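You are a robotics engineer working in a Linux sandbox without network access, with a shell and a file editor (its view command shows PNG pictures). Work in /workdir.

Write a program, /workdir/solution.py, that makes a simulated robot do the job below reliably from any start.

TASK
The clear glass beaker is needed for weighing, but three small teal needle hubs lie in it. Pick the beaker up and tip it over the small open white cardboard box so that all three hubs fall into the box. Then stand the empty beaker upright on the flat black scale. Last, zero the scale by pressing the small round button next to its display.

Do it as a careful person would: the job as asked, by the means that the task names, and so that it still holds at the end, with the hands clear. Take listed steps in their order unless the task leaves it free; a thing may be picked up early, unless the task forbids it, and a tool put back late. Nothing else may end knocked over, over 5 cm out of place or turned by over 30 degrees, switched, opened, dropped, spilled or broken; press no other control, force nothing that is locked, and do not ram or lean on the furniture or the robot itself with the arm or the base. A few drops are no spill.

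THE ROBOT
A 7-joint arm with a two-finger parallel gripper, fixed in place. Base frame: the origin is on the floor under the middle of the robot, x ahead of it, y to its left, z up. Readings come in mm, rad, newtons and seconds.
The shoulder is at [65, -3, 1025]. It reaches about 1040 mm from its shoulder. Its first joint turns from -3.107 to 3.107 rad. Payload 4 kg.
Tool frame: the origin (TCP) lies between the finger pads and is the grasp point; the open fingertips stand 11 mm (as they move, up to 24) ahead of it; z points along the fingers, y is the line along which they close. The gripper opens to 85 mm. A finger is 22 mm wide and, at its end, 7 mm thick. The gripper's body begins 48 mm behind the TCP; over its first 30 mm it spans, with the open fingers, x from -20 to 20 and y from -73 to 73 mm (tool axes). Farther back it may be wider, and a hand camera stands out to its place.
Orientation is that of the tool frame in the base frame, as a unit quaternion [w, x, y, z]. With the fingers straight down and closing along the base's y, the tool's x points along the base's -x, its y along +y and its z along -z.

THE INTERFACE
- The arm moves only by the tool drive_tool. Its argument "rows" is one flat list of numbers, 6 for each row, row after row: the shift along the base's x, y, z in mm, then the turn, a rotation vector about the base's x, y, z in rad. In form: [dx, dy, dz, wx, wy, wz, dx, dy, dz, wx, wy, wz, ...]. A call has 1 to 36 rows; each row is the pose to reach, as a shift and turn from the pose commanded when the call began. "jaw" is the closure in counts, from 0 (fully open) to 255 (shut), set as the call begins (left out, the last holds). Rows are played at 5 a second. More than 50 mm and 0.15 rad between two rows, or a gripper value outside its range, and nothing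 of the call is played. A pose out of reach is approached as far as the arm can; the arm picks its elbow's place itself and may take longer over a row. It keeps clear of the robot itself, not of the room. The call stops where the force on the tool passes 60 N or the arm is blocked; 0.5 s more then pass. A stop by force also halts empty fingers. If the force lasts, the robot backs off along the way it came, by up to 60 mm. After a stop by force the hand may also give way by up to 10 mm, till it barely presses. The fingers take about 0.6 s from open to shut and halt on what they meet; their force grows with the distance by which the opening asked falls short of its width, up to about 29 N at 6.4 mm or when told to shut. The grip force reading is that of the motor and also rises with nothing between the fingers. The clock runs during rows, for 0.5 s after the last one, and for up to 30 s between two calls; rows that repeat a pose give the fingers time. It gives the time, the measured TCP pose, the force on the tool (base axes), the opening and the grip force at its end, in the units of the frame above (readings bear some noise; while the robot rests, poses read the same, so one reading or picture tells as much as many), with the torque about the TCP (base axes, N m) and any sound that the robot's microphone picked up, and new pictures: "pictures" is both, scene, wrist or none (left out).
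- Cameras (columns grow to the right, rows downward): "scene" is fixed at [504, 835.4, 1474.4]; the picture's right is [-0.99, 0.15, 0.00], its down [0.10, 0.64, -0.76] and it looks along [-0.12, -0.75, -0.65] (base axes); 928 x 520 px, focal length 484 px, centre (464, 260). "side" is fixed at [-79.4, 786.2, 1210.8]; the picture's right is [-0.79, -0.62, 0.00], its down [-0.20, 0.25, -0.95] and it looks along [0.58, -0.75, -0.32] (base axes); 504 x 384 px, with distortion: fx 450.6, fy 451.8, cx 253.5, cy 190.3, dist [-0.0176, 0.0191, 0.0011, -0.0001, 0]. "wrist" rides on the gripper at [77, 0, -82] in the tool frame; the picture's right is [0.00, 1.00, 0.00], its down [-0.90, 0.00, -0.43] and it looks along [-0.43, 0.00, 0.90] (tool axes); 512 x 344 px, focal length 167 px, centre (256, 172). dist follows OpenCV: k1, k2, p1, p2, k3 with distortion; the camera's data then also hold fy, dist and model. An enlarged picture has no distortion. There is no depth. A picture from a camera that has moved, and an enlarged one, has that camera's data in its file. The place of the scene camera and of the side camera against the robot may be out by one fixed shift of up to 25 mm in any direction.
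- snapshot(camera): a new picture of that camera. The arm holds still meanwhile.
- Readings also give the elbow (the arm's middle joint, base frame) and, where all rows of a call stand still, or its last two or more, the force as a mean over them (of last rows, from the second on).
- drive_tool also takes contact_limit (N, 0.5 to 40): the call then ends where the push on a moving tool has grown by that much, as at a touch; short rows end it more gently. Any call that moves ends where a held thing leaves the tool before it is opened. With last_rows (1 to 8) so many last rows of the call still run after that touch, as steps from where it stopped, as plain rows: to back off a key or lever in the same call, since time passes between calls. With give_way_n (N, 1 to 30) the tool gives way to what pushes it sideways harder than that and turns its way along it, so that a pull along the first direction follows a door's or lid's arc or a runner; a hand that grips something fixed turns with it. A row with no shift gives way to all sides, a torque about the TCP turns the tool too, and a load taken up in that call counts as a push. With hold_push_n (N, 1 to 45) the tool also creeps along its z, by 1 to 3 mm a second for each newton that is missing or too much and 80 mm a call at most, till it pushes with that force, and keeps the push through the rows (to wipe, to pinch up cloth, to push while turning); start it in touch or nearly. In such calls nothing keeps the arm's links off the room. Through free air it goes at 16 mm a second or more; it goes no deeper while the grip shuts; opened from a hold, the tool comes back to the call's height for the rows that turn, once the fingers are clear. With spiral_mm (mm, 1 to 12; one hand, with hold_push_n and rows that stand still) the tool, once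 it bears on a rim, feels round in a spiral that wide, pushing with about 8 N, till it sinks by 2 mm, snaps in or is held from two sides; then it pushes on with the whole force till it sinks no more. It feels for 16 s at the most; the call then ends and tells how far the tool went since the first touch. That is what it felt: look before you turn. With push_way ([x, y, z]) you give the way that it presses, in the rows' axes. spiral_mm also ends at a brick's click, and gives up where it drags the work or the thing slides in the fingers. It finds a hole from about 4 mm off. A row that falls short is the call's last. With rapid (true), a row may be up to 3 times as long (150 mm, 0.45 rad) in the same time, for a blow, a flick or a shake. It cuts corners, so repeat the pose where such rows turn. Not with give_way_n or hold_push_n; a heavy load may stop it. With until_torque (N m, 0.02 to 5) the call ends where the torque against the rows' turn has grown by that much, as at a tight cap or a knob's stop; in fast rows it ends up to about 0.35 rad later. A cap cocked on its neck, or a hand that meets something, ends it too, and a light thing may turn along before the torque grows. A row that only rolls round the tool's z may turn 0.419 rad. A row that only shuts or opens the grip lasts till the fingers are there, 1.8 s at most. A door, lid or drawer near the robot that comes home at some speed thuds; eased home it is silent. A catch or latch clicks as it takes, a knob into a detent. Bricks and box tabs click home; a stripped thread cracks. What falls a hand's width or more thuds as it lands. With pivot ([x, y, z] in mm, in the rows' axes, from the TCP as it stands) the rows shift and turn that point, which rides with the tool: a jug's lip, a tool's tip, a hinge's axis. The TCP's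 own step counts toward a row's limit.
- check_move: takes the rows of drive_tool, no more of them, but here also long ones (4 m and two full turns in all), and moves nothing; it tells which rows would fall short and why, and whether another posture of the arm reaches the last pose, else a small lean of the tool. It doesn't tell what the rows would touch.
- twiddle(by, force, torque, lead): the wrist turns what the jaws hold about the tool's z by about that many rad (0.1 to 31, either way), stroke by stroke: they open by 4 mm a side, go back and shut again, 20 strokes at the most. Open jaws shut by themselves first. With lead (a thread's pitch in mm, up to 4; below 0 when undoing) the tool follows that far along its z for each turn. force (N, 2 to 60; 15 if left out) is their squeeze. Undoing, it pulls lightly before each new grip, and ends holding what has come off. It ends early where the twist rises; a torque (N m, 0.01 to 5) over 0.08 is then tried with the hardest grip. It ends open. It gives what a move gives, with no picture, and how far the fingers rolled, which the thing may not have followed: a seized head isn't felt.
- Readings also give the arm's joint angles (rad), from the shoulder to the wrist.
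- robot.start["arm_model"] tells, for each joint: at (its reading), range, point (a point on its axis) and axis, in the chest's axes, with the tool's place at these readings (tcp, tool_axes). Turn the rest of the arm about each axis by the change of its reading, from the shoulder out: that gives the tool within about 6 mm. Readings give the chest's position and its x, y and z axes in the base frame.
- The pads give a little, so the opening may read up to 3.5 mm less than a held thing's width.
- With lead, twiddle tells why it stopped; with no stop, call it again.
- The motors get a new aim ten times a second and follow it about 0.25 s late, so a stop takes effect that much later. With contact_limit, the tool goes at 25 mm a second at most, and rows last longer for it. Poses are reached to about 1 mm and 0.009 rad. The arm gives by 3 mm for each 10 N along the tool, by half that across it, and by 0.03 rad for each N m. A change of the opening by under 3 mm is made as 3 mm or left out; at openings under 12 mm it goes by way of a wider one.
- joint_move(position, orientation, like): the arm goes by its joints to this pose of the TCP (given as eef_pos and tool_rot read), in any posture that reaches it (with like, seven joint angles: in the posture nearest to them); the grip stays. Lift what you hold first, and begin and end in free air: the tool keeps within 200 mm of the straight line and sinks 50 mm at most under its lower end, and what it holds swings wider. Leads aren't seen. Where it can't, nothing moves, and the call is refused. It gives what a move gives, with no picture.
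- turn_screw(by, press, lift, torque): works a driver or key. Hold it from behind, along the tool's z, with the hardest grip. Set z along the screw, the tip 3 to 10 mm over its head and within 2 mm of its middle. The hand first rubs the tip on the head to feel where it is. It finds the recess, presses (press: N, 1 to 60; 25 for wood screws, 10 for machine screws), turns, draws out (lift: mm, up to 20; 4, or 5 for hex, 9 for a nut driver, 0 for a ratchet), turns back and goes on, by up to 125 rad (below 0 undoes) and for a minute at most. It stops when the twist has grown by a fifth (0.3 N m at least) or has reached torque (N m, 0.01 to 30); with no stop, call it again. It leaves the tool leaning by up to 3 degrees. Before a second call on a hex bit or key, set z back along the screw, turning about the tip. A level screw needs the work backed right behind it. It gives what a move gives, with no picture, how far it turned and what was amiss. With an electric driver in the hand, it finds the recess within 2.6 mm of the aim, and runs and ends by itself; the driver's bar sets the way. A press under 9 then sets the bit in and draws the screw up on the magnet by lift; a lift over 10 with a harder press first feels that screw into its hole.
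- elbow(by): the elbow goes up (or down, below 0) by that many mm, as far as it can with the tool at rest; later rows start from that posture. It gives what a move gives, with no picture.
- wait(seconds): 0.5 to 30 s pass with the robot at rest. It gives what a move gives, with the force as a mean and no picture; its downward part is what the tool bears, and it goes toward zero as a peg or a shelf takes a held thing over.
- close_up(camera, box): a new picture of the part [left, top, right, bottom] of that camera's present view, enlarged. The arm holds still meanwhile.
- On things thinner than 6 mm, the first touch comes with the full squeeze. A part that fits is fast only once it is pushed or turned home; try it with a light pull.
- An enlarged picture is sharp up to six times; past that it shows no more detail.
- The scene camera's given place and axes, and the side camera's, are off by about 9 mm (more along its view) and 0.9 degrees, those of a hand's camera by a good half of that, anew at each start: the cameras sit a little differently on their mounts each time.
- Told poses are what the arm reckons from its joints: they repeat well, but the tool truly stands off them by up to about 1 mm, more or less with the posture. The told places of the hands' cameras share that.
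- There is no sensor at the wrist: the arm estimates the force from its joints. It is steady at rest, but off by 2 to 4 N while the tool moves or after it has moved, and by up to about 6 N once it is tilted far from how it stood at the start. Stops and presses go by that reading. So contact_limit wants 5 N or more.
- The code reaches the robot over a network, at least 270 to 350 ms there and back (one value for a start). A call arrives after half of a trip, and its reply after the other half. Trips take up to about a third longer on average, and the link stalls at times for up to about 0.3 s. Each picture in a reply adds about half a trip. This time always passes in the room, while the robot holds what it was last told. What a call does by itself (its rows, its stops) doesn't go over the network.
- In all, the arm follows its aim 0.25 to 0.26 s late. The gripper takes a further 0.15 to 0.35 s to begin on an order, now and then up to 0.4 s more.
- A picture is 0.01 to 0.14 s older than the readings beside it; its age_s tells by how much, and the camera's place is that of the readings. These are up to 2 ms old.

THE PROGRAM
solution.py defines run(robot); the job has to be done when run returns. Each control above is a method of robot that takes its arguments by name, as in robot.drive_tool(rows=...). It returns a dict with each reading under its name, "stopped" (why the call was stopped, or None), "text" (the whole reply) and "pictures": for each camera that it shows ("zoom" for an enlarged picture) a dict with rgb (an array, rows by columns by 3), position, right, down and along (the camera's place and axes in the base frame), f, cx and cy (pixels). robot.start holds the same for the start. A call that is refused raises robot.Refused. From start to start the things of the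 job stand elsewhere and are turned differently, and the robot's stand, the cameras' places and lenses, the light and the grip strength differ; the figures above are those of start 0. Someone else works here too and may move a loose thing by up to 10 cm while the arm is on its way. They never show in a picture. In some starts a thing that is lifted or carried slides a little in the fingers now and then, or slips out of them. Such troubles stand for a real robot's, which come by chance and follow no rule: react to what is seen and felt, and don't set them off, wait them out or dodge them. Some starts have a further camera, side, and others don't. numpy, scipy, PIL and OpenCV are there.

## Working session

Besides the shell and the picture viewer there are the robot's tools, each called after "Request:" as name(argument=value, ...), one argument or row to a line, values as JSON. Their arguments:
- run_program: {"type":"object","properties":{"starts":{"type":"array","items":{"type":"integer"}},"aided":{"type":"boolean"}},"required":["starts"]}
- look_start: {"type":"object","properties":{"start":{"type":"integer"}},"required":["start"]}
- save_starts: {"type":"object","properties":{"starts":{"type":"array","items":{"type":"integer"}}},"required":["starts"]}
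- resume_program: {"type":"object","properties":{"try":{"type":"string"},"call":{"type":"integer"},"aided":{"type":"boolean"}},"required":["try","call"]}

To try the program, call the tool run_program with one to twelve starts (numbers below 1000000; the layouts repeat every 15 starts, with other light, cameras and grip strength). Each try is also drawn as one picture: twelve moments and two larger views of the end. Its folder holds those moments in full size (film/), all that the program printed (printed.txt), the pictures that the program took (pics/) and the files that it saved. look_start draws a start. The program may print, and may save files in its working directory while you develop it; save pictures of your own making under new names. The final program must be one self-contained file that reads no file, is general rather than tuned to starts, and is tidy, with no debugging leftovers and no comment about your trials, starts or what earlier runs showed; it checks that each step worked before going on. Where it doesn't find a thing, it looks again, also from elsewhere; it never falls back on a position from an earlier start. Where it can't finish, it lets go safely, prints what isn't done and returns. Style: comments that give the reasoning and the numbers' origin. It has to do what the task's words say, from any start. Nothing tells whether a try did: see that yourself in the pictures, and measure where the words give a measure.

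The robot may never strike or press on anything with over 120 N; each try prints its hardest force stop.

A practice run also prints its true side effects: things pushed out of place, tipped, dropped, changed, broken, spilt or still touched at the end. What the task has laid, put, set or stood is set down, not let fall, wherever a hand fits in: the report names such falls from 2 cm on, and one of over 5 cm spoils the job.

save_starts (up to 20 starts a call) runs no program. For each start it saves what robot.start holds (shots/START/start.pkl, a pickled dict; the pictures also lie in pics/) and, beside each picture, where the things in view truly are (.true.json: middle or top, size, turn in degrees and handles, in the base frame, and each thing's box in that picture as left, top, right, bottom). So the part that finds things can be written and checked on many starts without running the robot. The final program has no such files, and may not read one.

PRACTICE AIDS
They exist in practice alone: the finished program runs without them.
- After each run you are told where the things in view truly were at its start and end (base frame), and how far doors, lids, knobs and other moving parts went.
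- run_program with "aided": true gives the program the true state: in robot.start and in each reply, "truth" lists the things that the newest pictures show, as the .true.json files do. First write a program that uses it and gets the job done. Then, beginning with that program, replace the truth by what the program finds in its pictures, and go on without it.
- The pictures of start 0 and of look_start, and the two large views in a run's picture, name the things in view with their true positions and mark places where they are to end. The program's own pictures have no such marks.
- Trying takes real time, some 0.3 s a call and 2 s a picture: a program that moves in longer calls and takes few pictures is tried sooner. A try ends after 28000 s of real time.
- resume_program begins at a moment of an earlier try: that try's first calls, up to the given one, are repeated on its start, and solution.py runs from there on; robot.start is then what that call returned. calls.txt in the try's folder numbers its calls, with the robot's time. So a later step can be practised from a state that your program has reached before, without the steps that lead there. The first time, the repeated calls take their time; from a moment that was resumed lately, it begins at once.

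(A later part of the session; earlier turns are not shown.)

```bash
cd /workdir && wc -l dev/main.py && sed -n 1,420p dev/main.py
```

```text
1238 dev/main.py
"""Empty the beaker into the cardboard box, stand it on the scale and zero the scale.

All things are found with the hand camera: the outline of each (a ring, a rectangle) is laid at its
known height over the table and matched to the pictures. The beaker is taken from the side, so a
roll of the wrist pours it out while the camera keeps looking into it. Being glass, it is carried
low and away from the table's edge, and gripped anew when it is seen to have slid.

Lengths are in mm and angles in degrees unless said otherwise. A pose is (position, axes).
"""
from dataclasses import dataclass, replace

import cv2
import numpy as np
from scipy.optimize import least_squares
from scipy.sparse.csgraph import dijkstra
from scipy.spatial import KDTree
from scipy.spatial.transform import Rotation

# Measured sizes of the things. Their places are always taken from the pictures.
TABLE = 750.0                                      # height of the table's top
BEAKER_R, BEAKER_H = 35.2, 95.0
BOX_L, BOX_W, BOX_H = 105.0, 85.0, 58.0
SCALE_W, SCALE_L, SCALE_H = 170.0, 220.0, 18.0
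PAN_AT = np.array([0.0, 18.0, 0.0])                # these three from the middle of the scale's top
DISPLAY_AT = np.array([0.0, -86.0, 0.0])
BUTTON_AT = np.array([55.0, -86.0, 3.0])
HIGH = TABLE + 280     # the tallest thing is 170 high, a joint move may sag by 50, fingers jut 24
NUDGE = 120.0          # a loose thing may have been moved by 100 since it was last seen

# The arm, from its model: the shoulder and the lengths on to elbow, wrist and tool.
SHOULDER = np.array([60.0, 0.0, 1025.0])
UPPER_ARM, FOREARM, HAND = 421.0, 314.0, 310.0
FROM_ABOVE, FROM_SIDE = 1, -1                      # the two ways in which the wrist can bend
SHUT_TIP = 24.0                                    # how far shut fingers stand ahead of the TCP
PAD_BELOW = 14.0                                   # and the leaning pads' lowest corner under it

# The grip. At 70 from the vertical the wrist clears the table and the box. 48 up the beaker is
# just above its centre of mass and leaves 47 to slide; 4 ahead keeps the wall off the palm.
GRIP_LEAN, GRIP_HEIGHT, GRIP_AHEAD = 70.0, 48.0, 4.0

# The foot's height on the way: it clears the scale, and a beaker that slips meets the table while
# it is still between the fingers.
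CARRY_HEIGHT = 35.0

# The pour, in rolls of 5. At a tilt of 130 the wall slopes by 40, more than plastic holds on glass.
# It halts at 55, where nothing can fall out yet and the camera sees the box beside the beaker.
ROLL_STEP, FULL_TILT, HALT_STEP = 5.0, 130.0, 11

UP = np.array([0.0, 0.0, 1.0])


class Setback(Exception):
    """A step did not work."""


# ---------------------------------------------------------------------------------- geometry

def turn(axis, degrees):
    return Rotation.from_euler(axis, degrees, degrees=True).as_matrix()


def rotvec(axes):
    return Rotation.from_matrix(axes).as_rotvec()


def level(heading):
    """The level unit vector of a heading (0 is along x, 90 along y)."""
    return np.array([np.cos(np.radians(heading)), np.sin(np.radians(heading)), 0.0])


def heading_of(vector):
    return np.degrees(np.arctan2(vector[1], vector[0]))


def bearing(point):
    return heading_of(point[:2] - SHOULDER[:2])


def apart(a, b):
    return np.linalg.norm(a[:2] - b[:2])


def tool_axes(heading, lean):
    """Fingers leaning from straight down towards the heading, with the camera on that side."""
    return turn('z', heading) @ turn('y', -lean) @ np.diag([1.0, -1.0, -1.0])


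def compose(outer, inner):
    return outer[0] + outer[1] @ inner[0], outer[1] @ inner[1]


def raised(pose, by):
    return pose[0] + by * UP, pose[1]


def backed_off(pose):
    """Where the open hand stands clear of a beaker that it would grip at this pose."""
    return pose[0] - 75 * level(heading_of(pose[1][:, 2])) + 40 * UP, pose[1]


def between(start, end, step, swing):
    """Poses on to the end, at most step mm and swing rad apart."""
    shift, spin = end[0] - start[0], rotvec(end[1] @ start[1].T)
    count = max(1, int(np.ceil(max(np.linalg.norm(shift) / step, np.linalg.norm(spin) / swing))))
    return [(start[0] + shift * part, Rotation.from_rotvec(spin * part).as_matrix() @ start[1])
            for part in np.arange(1, count + 1) / count]


# ------------------------------------------------------------------------------------- the arm

def posture(pose, bend):
    """The joint angles (rad) that reach a pose, or many positions, with the elbow straight up."""
    position, axes = pose
    x, y, z = (position - HAND * axes[:, 2] - SHOULDER).T        # the wrist, from the shoulder
    j1 = np.arctan2(y, x)
    j4 = np.arccos(np.clip((x ** 2 + y ** 2 + z ** 2 - UPPER_ARM ** 2 - FOREARM ** 2)
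                           / (2 * UPPER_ARM * FOREARM), -1, 1))
    j2 = (np.arctan2(np.hypot(x, y), z)
          - np.arctan2(FOREARM * np.sin(j4), UPPER_ARM + FOREARM * np.cos(j4)))
    forearm = Rotation.from_euler('ZY', np.transpose([j1, j2 + j4]))
    hand = forearm.inv().as_matrix() @ axes @ np.diag([-1.0, -1.0, 1.0])
    j5 = -np.arctan2(bend * hand[..., 1, 2], bend * hand[..., 0, 2])
    j6 = bend * np.arccos(np.clip(hand[..., 2, 2], -1, 1))
    j7 = -np.arctan2(bend * hand[..., 2, 1], -bend * hand[..., 2, 0])
    return np.array([j1, j2, 0 * j1, j4, j5, j6, j7])


def round_shoulder(start, goal):
    """Level side poses from above one to above another, at the height of the higher.

    The wrist goes round the shoulder, since a straight line could bring it too close.
    """
    ends = []
    for position, axes in (start, goal):
        wrist = position - HAND * axes[:, 2]
        ends.append((bearing(wrist), apart(wrist, SHOULDER), heading_of(axes[:, 2]),
                     np.degrees(np.arccos(-axes[2, 2]))))
    path = []
    for angle, radius, heading, lean in np.linspace(*ends, 12):
        axes = tool_axes(heading, lean)
        position = SHOULDER + radius * level(angle) + HAND * axes[:, 2]
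        path.append((np.append(position[:2], max(start[0][2], goal[0][2])), axes))
    return path


def in_line(point):
    """A side pose towards a point, in the arm's plane, where the wrist changes its bend easily."""
    position = SHOULDER + 680 * level(bearing(point))            # half stretched
    return np.append(position[:2], HIGH), tool_axes(bearing(point), GRIP_LEAN)


def joint_room(poses, bend):
    """How far (rad) the joints stay from their limits, a stretched elbow and a straight wrist."""
    _, j2, _, j4, j5, j6, _ = np.stack([posture(pose, bend) for pose in poses], axis=1)
    return np.min([2.0 - abs(j2), 2.53 - j4, 2.9 - abs(j5), 2.04 - abs(j6),    # the model's ranges
                   j4 - 0.4, abs(j6) - 0.1], axis=(0, 1))


class Arm:
    def __init__(self, robot):
        self.robot = robot
        self.read(robot.start)
        self.aim = self.pose                       # the commanded pose, from which rows count
        self.bend = FROM_ABOVE

    def read(self, reply):
        self.reply, self.opening = reply, reply['grip_width']
        self.pose = (np.array(reply['eef_pos'], float),
                     Rotation.from_quat(np.roll(reply['tool_rot'], -1)).as_matrix())

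    @property
    def heading(self):
        return heading_of(self.aim[1][:, 2])

    def follow(self, *poses, step=30.0, swing=0.12, **options):
        """Go through the poses; tells whether the last one was reached."""
        path = []
        for pose in poses:
            path += between(path[-1] if path else self.aim, pose, step, swing)
        for first in range(0, len(path), 36):
            part = path[first:first + 36]
            rows = [float(value) for position, axes in part
                    for value in (*(position - self.aim[0]), *rotvec(axes @ self.aim[1].T))]
            self.read(self.robot.drive_tool(rows=rows, **options))
            # Four times the arm's accuracy means that it fell short, unless it gives under a push.
            astray = (np.linalg.norm(self.pose[0] - part[-1][0]) > 4
                      or np.linalg.norm(rotvec(self.pose[1] @ part[-1][1].T)) > 0.04)
            if self.reply['stopped'] or (astray and 'contact_limit' not in options):
                self.aim = self.pose
                return False
            self.aim = part[-1]
        return True

    def move(self, *poses, **options):
        if not self.follow(*poses, **options):
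            raise Setback(f"a move ended early: {self.reply['stopped'] or 'out of reach'}")

    def rise_to(self, height):
        if self.aim[0][2] < height - 1:
            self.move(raised(self.aim, height - self.aim[0][2]))

    def joint_move(self, pose, bend):
        self.read(self.robot.joint_move(
            position=pose[0].tolist(), like=posture(pose, bend).tolist(),
            orientation=np.roll(Rotation.from_matrix(pose[1]).as_quat(), 1).tolist()))
        if self.reply['stopped']:
            self.aim = self.pose
            raise Setback(f"a joint move ended early: {self.reply['stopped']}")
        self.aim, self.bend = pose, bend

    def travel(self, pose, bend):
        """Go with an empty hand, above everything on the table, to a pose at that height."""
        self.rise_to(HIGH)
        if bend == FROM_SIDE:
            if self.bend == FROM_ABOVE:
                self.joint_move(in_line(pose[0]), FROM_SIDE)
            self.move(*round_shoulder(self.aim, pose), pose)
        else:
            if self.bend == FROM_SIDE:
                self.move(*round_shoulder(self.aim, in_line(self.aim[0])))
            self.joint_move(pose, FROM_ABOVE)

    def jaw(self, counts):
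        # Six resting rows and the call's last half second cover the gripper's delay and stroke.
        self.read(self.robot.drive_tool(rows=[0.0] * 36, jaw=counts))

    def holds_beaker(self):
        return abs(self.opening - 2 * BEAKER_R) < 7


# ----------------------------------------------------------------------------------- clearance

@dataclass
class Solid:
    """An upright block on the table: a rectangle of these half sides, widened by a radius."""
    place: np.ndarray
    top: float
    radius: float = 0.0
    half: tuple = (0.0, 0.0)
    yaw: float = 0.0

    def distance(self, points):
        local = (points[..., :2] - self.place[:2]) @ turn('z', self.yaw)[:2, :2]
        side = np.linalg.norm(np.maximum(np.abs(local) - self.half, 0), axis=-1) - self.radius
        return np.hypot(np.maximum(side, 0), np.maximum(points[..., 2] - self.top, 0))


ROBOT_BODY = [Solid(np.array([20.0, 30.0]), 900.0, half=(150, 170)), Solid(SHOULDER, 1150.0, 70.0)]


def hand_balls(opening):
    """Balls (x, y, z, radius in the tool frame) that cover wrist, camera and fingers."""
    y, tip = opening / 2 + 6, 11 + 13 * np.sqrt(max(0.0, 1 - opening / 85))
    balls = [(0, 0, z, 38) for z in (-115, -150, -185, -220)] + [(0, 0, -270, 50), (0, 0, -320, 50)]
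    balls += [(-36, 0, -95, 22), (-36, 0, -112, 22), (80, 0, -100, 25), (55, 0, -120, 16)]
    for side in (-1, 1):
        balls += [(0, side * y, tip - 10, 13), (0, side * y, tip - 25, 13),
                  (0, side * (y + 9), tip - 52, 18), (0, side * (y / 3 + 43), -70, 17),
                  (0, side * 52, -90, 17), (0, side * 18, -72, 23), (58, side * 25, -152, 22)]
    return np.array(balls, float)


def clearance(poses, balls, solids):
    """The least gap between the balls and the table or the solids, over these tool poses."""
    points = np.array([position[..., None, :] + balls[:, :3] @ axes.T for position, axes in poses])
    gap = np.min([points[..., 2] - TABLE] + [solid.distance(points) for solid in solids], axis=0)
    return (gap - balls[:, 3]).min(axis=(0, -1))


@dataclass
class Hold:
    """How the beaker sits in the hand. Between two flat pads it can only tilt about their axis."""
    rim: np.ndarray                                # the middle of its rim, in the tool frame
    lean: float                                    # the tool's lean at which it is upright

    @property
    def axis(self):
        return np.array([np.sin(np.radians(self.lean)), 0.0, -np.cos(np.radians(self.lean))])

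    @property
    def frame(self):
        """The rim's pose in the tool frame."""
        return self.rim, tool_axes(0, self.lean).T

    @property
    def reserve(self):
        """How high the rim stands above the TCP."""
        return self.rim @ self.axis

    def upright(self, foot, heading):
        """The tool pose at which the beaker stands with its foot there."""
        axes = tool_axes(heading, self.lean)
        return foot + BEAKER_H * UP - axes @ self.rim, axes

    def foot(self, pose):
        return pose[0] + pose[1] @ (self.rim - BEAKER_H * self.axis)

    def balls(self):
        """Balls that cover the hand and the beaker's wall."""
        wall = np.array([(BEAKER_R - 3) * level(angle) - depth * UP
                         for angle in np.arange(0, 360, 22.5) for depth in (3, 25, 48, 70, 92)])
        wall = self.rim + wall @ self.frame[1].T
        return np.vstack([hand_balls(2 * BEAKER_R), np.column_stack([wall, np.full(len(wall), 4)])])


FIRST_HOLD = Hold(Hold(None, GRIP_LEAN).axis * (BEAKER_H - GRIP_HEIGHT) + (0, 0, GRIP_AHEAD),
                  GRIP_LEAN)


# --------------------------------------------------------------------------------------- plans
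# Each plan tries headings all round. It counts the gap in mm up to an ample one, adds 6 for each
# 0.1 rad that the joints have to spare, and takes off a little for a wide swing of the hand.

def best_plan(scored, what):
    if not scored:
        raise Setback(f'there is no room to {what}')
    return max(scored, key=lambda entry: entry[0])[1]


def side_room(foot, heading, hold, solids):
    """The joints' room and the gap with which the open hand takes or leaves a standing beaker."""
    grip = hold.upright(foot, heading)
    back = backed_off(grip)
    poses = [grip, *between(grip, back, 40, 1), raised(back, 75), raised(grip, 90)]
    return joint_room(poses, FROM_SIDE), clearance(poses, hand_balls(85), solids)


def plan_side_approach(foot, hold, solids):
    """The heading from which the hand best takes the beaker, or leaves it, at this place."""
    scored = []
    for offset in np.arange(-120, 121, 5.0):
        heading = bearing(foot) + offset
        room, gap = side_room(foot, heading, hold, solids)
        if room > 0.05 and gap > 0:
            scored.append((min(gap, 25) + 60 * min(room, 0.25) - 0.06 * abs(offset), heading))
    return best_plan(scored, 'reach the beaker from the side')


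def pour_path(hold, box, heading, way):
    """Tool poses that roll the beaker from beside the box over it, as low as there is room."""
    balls, path = hold.balls(), []
    for roll in np.arange(0, 180, ROLL_STEP):
        # A beaker that has tilted in the fingers starts upright; the hand then eases to its
        # usual lean, for which the wrist has room.
        lean = np.interp(roll, (0, 60), (hold.lean, GRIP_LEAN))
        axes = tool_axes(heading, lean) @ turn('z', way * roll)
        axis = axes @ hold.axis
        tilt = np.arccos(np.clip(axis[2], -1, 1))
        flow = level(heading_of(axis if roll else way * axes[:, 1]))
        lip = axes @ hold.rim + BEAKER_R * (flow * np.cos(tilt) - UP * np.sin(tilt))
        # The lip starts 30 outside the box's corners. The hubs leave with some speed, so it ends
        # 12 short of the box's middle.
        short = np.interp(roll, (0, 60), (98, 12))
        height = max(box.top, TABLE + CARRY_HEIGHT + BEAKER_H * np.cos(tilt))
        pose = np.append(box.place[:2], height) - short * flow - lip, axes
        while clearance([pose], balls, [box]) < 10:
            pose = raised(pose, 2)
        path.append(pose)
        if np.degrees(tilt) >= FULL_TILT:
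            break
    return path


def plan_pour(hold, box, solids, foot_now, pan, bare):
    """The heading and the way of the roll for the pour."""
    scored = []
    for heading in bearing(box.place) + np.arange(-75, 91, 15.0):
        for way in (-1, 1):
            path = pour_path(hold, box, heading, way)
            # The last joint ends at 3.05 rad; the elbow, leaning aside, adds about 0.25.
            roll = way * ROLL_STEP * (len(path) - 1)
            last_joint = posture(path[0], FROM_SIDE)[6] - np.radians(roll)
            room = min(joint_room(path, FROM_SIDE), 3.3 - abs(last_joint))
            gap = clearance(path, hold.balls(), solids)
            if room > 0.05 and gap > 8:
                # It is best begun over bare table, and on the way from here to the pan.
                foot = hold.foot(path[0])
                way_round = apart(foot_now, foot) + apart(foot, pan)
                score = min(gap, 30) + 60 * min(room, 0.4) + 0.3 * min(bare(foot), 60)
                scored.append((score - 0.03 * way_round, (heading, way)))
    return best_plan(scored, 'pour')


def plan_carry(hold, start, goal, solids, table):
    """The stances (the foot's x, y, z and the hand's heading) that lead from one to another.

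    It is the cheapest way through a grid of them. A step costs tenfold with a gap of 15, fivefold
    with the foot at the table's edge, and a thousandfold where the joints run out of room.
    """
    balls, inner = hold.balls(), replace(table, half=table.half - 80)
    feet = level_grid(WORK_MIDDLE + CARRY_HEIGHT * UP, WORK_HALF, 25).reshape(-1, 3)
    stances, tolls = [start, goal], [1, 1]
    for heading in np.arange(-180, 181, 10):
        poses = [hold.upright(feet, heading)]
        stances.append(np.column_stack([feet, np.full(len(feet), heading)]))
        tolls.append(1 + (np.maximum(30 - clearance(poses, balls, solids), 0) / 5) ** 2
                     + (inner.distance(feet * (1, 1, 0)) / 18) ** 2
                     + 1000 * (joint_room(poses, FROM_SIDE) < 0.1))
    stances = np.vstack(stances)
    grid = KDTree(stances[:, [0, 1, 3]] / (25, 25, 10))
    steps = grid.sparse_distance_matrix(grid, 1.8, output_type='coo_matrix')    # diagonals too
    _, onward = dijkstra(steps.multiply(np.hstack(tolls)), indices=1, return_predecessors=True)
    if onward[0] < 0:
        raise Setback('there is no room to carry the beaker')
    route = [0]
    while route[-1] != 1:
        route.append(onward[route[-1]])
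    route = stances[route]
    route[1:-1] = (route[:-2] + route[1:-1] + route[2:]) / 3                    # round the corners
    # Where there is no way round a thing, the beaker goes over it, rising a step early.
    for k, stance in enumerate(route):
        while clearance([hold.upright(stance[:3], stance[3])], balls, solids) < 8:
            stance[2] += 10
            route[max(k - 1, 0):k + 2, 2] = route[max(k - 1, 0):k + 2, 2].clip(min=stance[2])
    return list(route)


def plan_press(button, solids):
    """The axes with which the shut fingers best come straight down on the button."""
    scored = []
```

```bash
cd /workdir && sed -n 420,830p dev/main.py
```

```text
    scored = []
    for offset in np.arange(-120, 121, 5.0):
        axes = tool_axes(bearing(button) + offset, 0)
        poses = [(button + (SHUT_TIP + height) * UP, axes) for height in (0, 30, 60, 100, 240)]
        gap = clearance(poses, hand_balls(0)[hand_balls(0)[:, 2] < 0], solids)    # not the tips
        if joint_room(poses, FROM_ABOVE) > 0.05 and gap > 0:
            scored.append((min(gap, 30) - 0.03 * abs(offset), axes))
    return best_plan(scored, 'press the button')


def look_poses(point):
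    """Poses from which the camera looks down on a point, the steepest first."""
    for lean, offset in ((10, 0), (25, 70), (25, -70), (40, 0)):
        heading = bearing(point) + offset
        axes = tool_axes(heading, lean)
        # The fingers hide the lower third of the picture, so the point goes 20 above its middle.
        slope = np.tan(np.radians(lean - CAMERA_TILT + 20))
        camera = axes @ CAMERA_AT + HIGH * UP
        position = np.append(point[:2], HIGH) - camera * (1, 1, 0)
        pose = position - (camera[2] - point[2]) * slope * level(heading), axes
        if joint_room([pose], FROM_ABOVE) > 0.05:
            yield pose


# The square in which the arm can work from the side; views (TCP, heading, lean) that together
# cover it, and other ones for a second look.
WORK_MIDDLE, WORK_HALF = np.array([620.0, 150.0, TABLE]), 420.0
SURVEYS = ((((400, 330, 1060), 45, 25), ((400, 0, 1060), 0, 30), ((560, -160, 1050), 80, 35)),
           (((330, 200, 1080), 0, 35), ((700, 200, 1040), -40, 20), ((680, -120, 1040), 60, 25)))


# ------------------------------------------------------------------------------------ pictures

CAMERA_AT, CAMERA_TILT = np.array([77.0, 0.0, -81.1]), 25.52      # as told, in the tool frame
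CAMERA_AXES = turn('y', -CAMERA_TILT) @ turn('z', 90)


class View:
    """A picture of the hand camera.

    Its colours are kept as logarithms less those of the table's wood, which takes out the
    camera's colour cast and makes a contrast the same in light and shade.
    """

    def __init__(self, picture, opening, offset, wood, blur=0.6):
        blurred = cv2.GaussianBlur(np.asarray(picture['rgb'], np.float32), (0, 0), blur)
        self.colours = np.log(blurred + 12) - np.float32(wood)    # 12 swamps the grain in black
        self.f, self.middle = picture['f'], np.array([picture['cx'], picture['cy']]) - 0.5
        self.axes = np.column_stack([picture[key] for key in ('right', 'down', 'along')])
        axes = Rotation.from_matrix(self.axes @ CAMERA_AXES.T).as_matrix()
        self.tool = picture['position'] - axes @ CAMERA_AT, axes
        self.position = picture['position'] + axes @ offset
        self.opening = opening

    def pixels(self, points):
        ahead = (points - self.position) @ self.axes
        return self.middle + self.f * ahead[..., :2] / np.maximum(ahead[..., 2:], 1.0)

    def sample(self, points):
        """The colours seen at these points; NaN outside the picture."""
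        at = self.pixels(points).astype(np.float32)
        colours = cv2.remap(self.colours, at.reshape(len(at), -1, 2), None, cv2.INTER_LINEAR,
                            borderValue=(np.nan,) * 3)
        return colours.reshape(points.shape)

    def shows(self, points):
        """Which points are in the picture and not behind the gripper."""
        rays = points - self.position
        rays = rays / np.linalg.norm(rays, axis=-1, keepdims=True)
        balls = hand_balls(self.opening)
        balls = balls[balls[:, 0] < 30]                           # not the camera's own housing
        centres = self.tool[0] + balls[:, :3] @ self.tool[1].T - self.position
        hidden = rays @ centres.T > np.sqrt((centres ** 2).sum(1) - balls[:, 3] ** 2)
        return ~hidden.any(-1) & np.isfinite(self.sample(points)[..., 0])


# An outline is an array of (point, direction along it, step across it).

def line(start, end, across, count):
    along = np.subtract(end, start) / np.linalg.norm(np.subtract(end, start))
    return np.array([(point, along, across) for point in np.linspace(start, end, count)])


def ring(radius, count, width):
    return np.array([(radius * level(angle), level(angle + 90), width * level(angle))
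                     for angle in np.arange(count) * 360 / count])


def rectangle(size, corner, count, width, centre=(0, 0, 0)):
    sides = []
    for k in range(4):
        middle = centre + level(90 * k) * size[k % 2] / 2
        end = level(90 * k + 90) * (size[1 - k % 2] / 2 - corner)
        sides.append(line(middle - end, middle + end, width * level(90 * k), count))
    return np.vstack(sides)


def patch(length, width):
    return np.vstack([line((-length / 2, y, 0), (length / 2, y, 0), (0, 1, 0), 5)
                      for y in np.linspace(-width / 2, width / 2, 5)])


def placed(outline, pose):
    moved = outline @ pose[1].T
    return moved[:, 0] + pose[0], moved[:, 1], moved[:, 2]


def level_grid(middle, half, cell):
    steps = np.arange(-int(half / cell), int(half / cell) + 1) * cell
    return middle + np.dstack(np.meshgrid(steps, steps, [0.0], indexing='ij'))


# Tests on the colours before, on and after a point of an outline. 1 is a plain yes; the divisors
# are about half the contrast that each thing has in a sharp picture.

def warmth(colour):
    return colour[..., 0] - colour[..., 2]


def dark_line(before, on, after):
    return (np.minimum(before.mean(-1), after.mean(-1)) - on.mean(-1)) / 0.12


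def see_through(before, on, after):
    """The same hue on both sides, as inside and outside a glass."""
    return (0.45 - np.abs(warmth(after) - warmth(before))) / 0.15


def any_line(before, on, after):
    """Against something dark, the glass's edge is light."""
    return np.maximum(dark_line(before, on, after), 0.6 * dark_line(-before, -on, -after))


def lighter(before, on, after):
    return (after.mean(-1) - before.mean(-1)) / 0.3


def rim_on_black(before, on, after):
    """A line, or the step down from the inner wall, which mirrors the table."""
    step = np.minimum(lighter(on, on, before), lighter(after, on, before))
    return np.maximum(any_line(before, on, after), step)


def step_edge(before, on, after):
    return (np.abs(after - before).max(-1) - 0.05) / 0.25


def card_edge(before, on, after):
    """The white cut edge of the card, or the step from the box's inside to what lies behind."""
    return np.maximum(step_edge(before, on, after), 0.8 * dark_line(-before, -on, -after))


def grey(before, on, after):
    return (-0.2 - warmth(on)) / 0.15


def blue(before, on, after):
    return (-1.2 - warmth(on)) / 0.3


def red(before, on, after):
    return (on[..., 0] - on[..., 1] - 0.3) / 0.3


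def is_teal(colour):
    """Greener than grey (0.25) and cooler than the wood, even paled by the glass, but not blue."""
    green, blue_over_green = colour[..., 1] - colour[..., 0], colour[..., 2] - colour[..., 1]
    return (green > 0.45) & (warmth(colour) < -0.45) & (blue_over_green < 0.6 * green)


def strength(view, points, across, test):
    return np.nan_to_num(test(*(view.sample(points + k * across) for k in (-1, 0, 1))))


def support(view, outline, positions, axes, test):
    """For each of many positions in the tool frame, the share of the outline that is seen."""
    points, _, across = placed(outline, (0, view.tool[1] @ axes))
    origins = view.tool[0] + np.atleast_2d(positions) @ view.tool[1].T
    return np.clip(strength(view, origins[:, None] + points, across, test), 0, 1).mean(1)


def refine(views, outline, test, pose_of, start, spread):
    """Fit the numbers that place an outline to the nearest edges, to a fraction of a pixel."""
    fit = start = np.array(start, float)
    for reach in (2, 1.25, 1):
        offsets = np.arange(-reach, reach + 0.1, 0.25)
        marks = []
        for view in views:
            points, along, across = placed(outline, pose_of(view, fit))
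            probes = points[:, None] + offsets[:, None] * across[:, None]
            profile = np.maximum(strength(view, probes, across[:, None], test), 0)
            profile = cv2.GaussianBlur(profile, (7, 1), 1.3, borderType=cv2.BORDER_REPLICATE)
            nearest = (profile * (1 - 0.3 * (offsets / reach) ** 2)).argmax(1)
            peak = np.clip(nearest, 1, len(offsets) - 2)
            a, b, c = (profile[np.arange(len(peak)), peak + k] for k in (-1, 0, 1))
            vertex = np.clip((c - a) / np.maximum(4 * b - 2 * a - 2 * c, 1e-6), -1, 1)
            found = view.pixels(points + (offsets[peak] + 0.25 * vertex)[:, None] * across)
            tangent = view.pixels(points + along) - view.pixels(points)
            normal = tangent[:, ::-1] * (1, -1) / (np.linalg.norm(tangent, axis=1)[:, None] + 1e-9)
            marks.append((view, found, normal * np.minimum(b, 1)[:, None]))

        def misfit(numbers):
            gaps = [(view.pixels(placed(outline, pose_of(view, numbers))[0]) - found) * normal
                    for view, found, normal in marks]
            return np.append(np.vstack(gaps).sum(1), 0.5 * (numbers - start) / spread)

        fit = least_squares(misfit, fit, loss='soft_l1', f_scale=0.5).x
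    return fit


@dataclass
class Thing:
    """What a thing looks like from above: outlines with their tests, the sharpest edge first."""
    name: str
    top: float
    parts: tuple
    yaws: tuple = (0,)
    cell: float = 3.0                              # the search's step, about its edges' width
    enough: float = 0.6                            # the score from which it counts as seen

    @property
    def radius(self):
        return max(np.linalg.norm(outline[:, 0], axis=1).max() for outline, _ in self.parts)


@dataclass
class Sighting:
    place: np.ndarray                              # the middle of the thing's top
    yaw: float
    score: float

    def point(self, offset):
        return self.place + turn('z', self.yaw) @ offset


RIM = ring(BEAKER_R - 0.9, 48, 3.0)                # the middle of the glass
DISPLAY = rectangle((60, 24), 4, 5, 2.5, DISPLAY_AT)
BEAKER = Thing('beaker', TABLE + BEAKER_H,
               ((RIM, dark_line), (ring(BEAKER_R, 24, 14), see_through)), cell=1.5, enough=0.45)
# From the side, and on the scale, the glass mirrors too much for the test of hue.
BEAKER_FROM_SIDE = replace(BEAKER, parts=((RIM, any_line),), enough=0.5)
BEAKER_ON_SCALE = replace(BEAKER, parts=((RIM, rim_on_black),), enough=0.55,
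                          top=BEAKER.top + SCALE_H)
# In the hand the rim is a dark band, 2 wide; of its two edges one shows against any background.
RIM_BAND = np.vstack([ring(BEAKER_R - 1.4, 36, -1.0), ring(BEAKER_R + 0.6, 36, 1.0)])
BOX = Thing('box', TABLE + BOX_H,
            ((rectangle((BOX_L - 1, BOX_W - 1), 6, 10, 3.0), card_edge),
             (patch(BOX_L - 16, BOX_W - 16), grey)), yaws=range(0, 180, 4), enough=0.7)
SCALE = Thing('scale', TABLE + SCALE_H,
              ((DISPLAY, step_edge), (rectangle((SCALE_W, SCALE_L), 25, 8, 4.0), step_edge),
               (patch(SCALE_W - 24, SCALE_L - 24), grey)), yaws=range(0, 360, 4), enough=0.5)
# The two tall things, with the (height, radius) of the solids that are kept clear round them: a
# bottle with a blue cap, and a bin whose white lid has a red slot and a raised flap.
BOTTLE = Thing('bottle', TABLE + 146,
               ((ring(16.5, 16, 3.0), step_edge), (patch(20, 20), blue)), enough=0.4)
BIN = Thing('bin', TABLE + 134,
            ((ring(56, 32, 5.0), step_edge), (ring(47, 32, 1.0), grey), (patch(30, 30), red)),
            enough=0.2)
TALL_THINGS = ((BIN, ((170, 75),)), (BOTTLE, ((120, 31), (151, 17))))


def search(views, thing, near, half, table):
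    """The likeliest places of a thing on the table, within a square, best first."""
    margin = int(thing.radius / thing.cell) + 2
    grid = level_grid(np.append(near[:2], thing.top), half + margin * thing.cell, thing.cell)
    size = len(grid) - 2 * margin
    shown = np.float32([view.shows(grid) for view in views])
    maps, scores = {}, []
    for yaw in thing.yaws:
        score = 1.0
        for outline, test in thing.parts:
            passed, seen = np.zeros((2, len(views), size, size), np.float32)
            for point, _, across in zip(*placed(outline, (0, turn('z', yaw)))):
                # One map of the test serves all points whose direction is within 15 of each other.
                key = test, round(np.linalg.norm(across), 1), heading_of(across) % 180 // 15
                if key not in maps:
                    step = key[1] * level(15 * key[2] + 7.5)
                    strengths = [strength(view, grid, step, test) for view in views]
                    maps[key] = shown * np.clip(strengths, 0, 1)
                i, j = margin + np.round(point[:2] / thing.cell).astype(int)
                passed += maps[key][:, i:i + size, j:j + size]
                seen += shown[:, i:i + size, j:j + size]
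            # Up to a third of an outline may be hidden without loss.
            score = score * passed / np.maximum(seen, len(outline) * 2 / 3)
        # Two views have to agree, where there are that many: this rules out other heights.
        scores.append(np.sort(score, axis=0)[-2:].prod(0) ** (1 / min(len(views), 2)))
    places, sightings = grid[margin:-margin, margin:-margin], []
    best = np.max(scores, axis=0) * (table.distance(places * (1, 1, 0)) == 0)
    yaws = np.argmax(scores, axis=0)
    for _ in range(4):
        at = np.unravel_index(best.argmax(), best.shape)
        sightings.append(Sighting(places[at], thing.yaws[yaws[at]], best[at]))
        best[np.linalg.norm(places - places[at], axis=-1) < thing.radius] = 0
    # What has under a quarter of the score that is needed isn't worth a closer look.
    return [sighting for sighting in sightings if sighting.score > thing.enough / 4]


# The edges of the two open finger pads that the camera sees, from the gripper's sizes.
PADS = np.vstack([edge for side in (-1, 1) for edge in (
    line((10.5, side * 44.5, 9.3), (10.5, side * 47.5, 9.3), (0, 0, 1.2), 6),
    line((6, side * 42.6, 11.6), (-6, side * 42.6, 11.6), (0, 0.6 * side, -0.9), 8),
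    line((-11, side * 42.6, 6), (-11, side * 42.6, -22), (0, 0.8 * side, 0), 12),
    line((11, side * 44, 6), (11, side * 44, -22), (0, 0.6 * side, 0), 8),
    line((11, side * 49.1, 6), (11, side * 49.1, -10), (0, 0.6 * side, 0), 6))])


def camera_offset(views):
    """How far the camera sits from its told place: the pads seem shifted the opposite way."""
    shift = np.zeros(3)
    for step, count in ((1.5, 14), (0.5, 3)):      # out to 21, four times the usual error
        shifts = shift + step * np.mgrid[(slice(-count, count + 1),) * 3].reshape(3, -1).T
        pads = PADS * [[1], [1], [max(1, step / 0.75)]]
        scores = sum(support(view, pads, shifts, np.eye(3), step_edge) for view in views)
        shift = shifts[scores.argmax()]

    def pose_of(view, numbers):
        return compose(view.tool, (numbers, np.eye(3)))
    return -refine(views, PADS, step_edge, pose_of, shift, 5)


def fit_hold(view, last):
    """The hold that best fits a picture of the rim, with the share of the rim that bears it out."""
    # The beaker can slide down until its lip is at the pads and, while tipped, 24 the other way.
    down = last.reserve + PAD_BELOW + 3
    shifts = np.mgrid[-8:8.1:1.0, 0:1, 24:-down:-1.5].reshape(3, -1).T
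    tries = []
    for tilt in np.arange(-16, 16.1, 2):
        axes = Hold(last.rim, last.lean + tilt).frame[1]
        rims = last.rim + shifts @ axes.T
        # Of two fits that are about as good, the one nearer to the last hold wins.
        scores = support(view, RIM_BAND, rims, axes, lighter)
        scores -= 0.002 * (abs(tilt) + np.linalg.norm(shifts, axis=1))
        tries.append((scores.max(), (*rims[scores.argmax()], last.lean + tilt)))

    def pose_of(_, numbers):
        return compose(view.tool, Hold(numbers[:3], numbers[3]).frame)
    *rim, lean = refine([view], RIM_BAND, lighter, pose_of, max(tries)[1], (5, 2, 5, 8))
    hold = Hold(np.array(rim), lean)
    return hold, support(view, RIM_BAND, *hold.frame, lighter)[0]


def wood_colour(views):
    """The table's colour: it fills most of the work area, and only the red bin is warmer."""
    area = level_grid(WORK_MIDDLE, WORK_HALF / 2, 5)
    colours = np.vstack([view.sample(area)[view.shows(area)] for view in views])
    low, high = np.percentile(warmth(colours), (50, 80))
    return colours[(warmth(colours) >= low) & (warmth(colours) <= high)].mean(0)


def map_table(views):
    """The rectangle round the largest stretch of wood, and the points that are not bare wood."""
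    cell = 10.0
    area = level_grid(WORK_MIDDLE, WORK_HALF, cell)
    wood = [view.shows(area) & (np.abs(warmth(view.sample(area))) < 0.2) for view in views]
    wood = cv2.morphologyEx(np.uint8(np.any(wood, axis=0)), cv2.MORPH_OPEN, np.ones((3, 3)))
    _, labels = cv2.connectedComponents(wood)
    if not labels.any():
        raise Setback('the table is not seen')
    wood = labels == np.bincount(labels[labels > 0]).argmax()
    middle, size, yaw = cv2.minAreaRect(np.float32(area[wood, :2]))
    # Specks under 50 across are stains, or the hubs in the beaker.
    bare = cv2.morphologyEx(np.uint8(wood), cv2.MORPH_CLOSE, np.ones((5, 5)))
    return Solid(np.array(middle), TABLE, cell, np.array(size) / 2, yaw), area[bare == 0]


class Eyes:
    def __init__(self, arm):
        self.arm = arm
        lens = arm.robot.start['pictures']['wrist']
        self.f, self.middle = lens['f'], np.array([lens['cx'], lens['cy']])
        self.size = np.array(np.shape(lens['rgb'])[1::-1])
        self.offset, self.wood = np.zeros(3), np.zeros(3)
        self.table = self.covered = None

    def picture(self, middle=(0.5, 0.5), share=1.0):
        """An enlargement of a part of the camera's field, both given as fractions of it."""
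        middle = np.clip(middle, share / 2, 1 - share / 2)
        box = np.round([(middle - share / 2) * self.size, (middle + share / 2) * self.size])
        reply = self.arm.robot.close_up(camera='wrist', box=box.astype(int).ravel().tolist())
        return reply['pictures']['zoom']

    def view(self, picture, blur=0.6):
        return View(picture, self.arm.opening, self.offset, self.wood, blur)

    def close_up(self, point, radius, axes=np.eye(3)):
        """A view that just holds the circle round a point, enlarged up to the useful six times."""
        camera, tool = compose(self.arm.pose, (CAMERA_AT + self.offset, np.eye(3)))
        ahead = (placed(ring(radius, 24, 1), (point, axes))[0] - camera) @ tool @ CAMERA_AXES
        pixels = self.middle + self.f * ahead[:, :2] / np.maximum(ahead[:, 2:], 1.0)
        at = np.clip(pixels / self.size, 0, 1)
        low, high = at.min(0), at.max(0)
        picture = self.picture((low + high) / 2, max((high - low).max(), 1 / 6))
        # Smoothing over 0.4 mm takes out the grain and the glass's glints, and keeps all edges.
        return self.view(picture, max(0.6, 0.4 * picture['f'] / np.linalg.norm(point - camera)))

    def survey(self, stations):
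        """Views from these stations; they also give the camera's offset and the table."""
        wide, fingers = [], []
        for position, heading, lean in stations:
            self.arm.travel((np.array(position, float), tool_axes(heading, lean)), FROM_ABOVE)
            wide.append(self.picture())
            fingers.append(self.picture((0.5, 0.68), 0.45))
        self.offset, self.wood = np.zeros(3), np.zeros(3)
        self.offset = camera_offset([self.view(picture) for picture in fingers])
        self.wood = wood_colour([self.view(picture) for picture in wide])
        views = [self.view(picture) for picture in wide]
        self.table, self.covered = map_table(views)
        return views

    def bare(self, point):
        """How far the table is bare round a point."""
```

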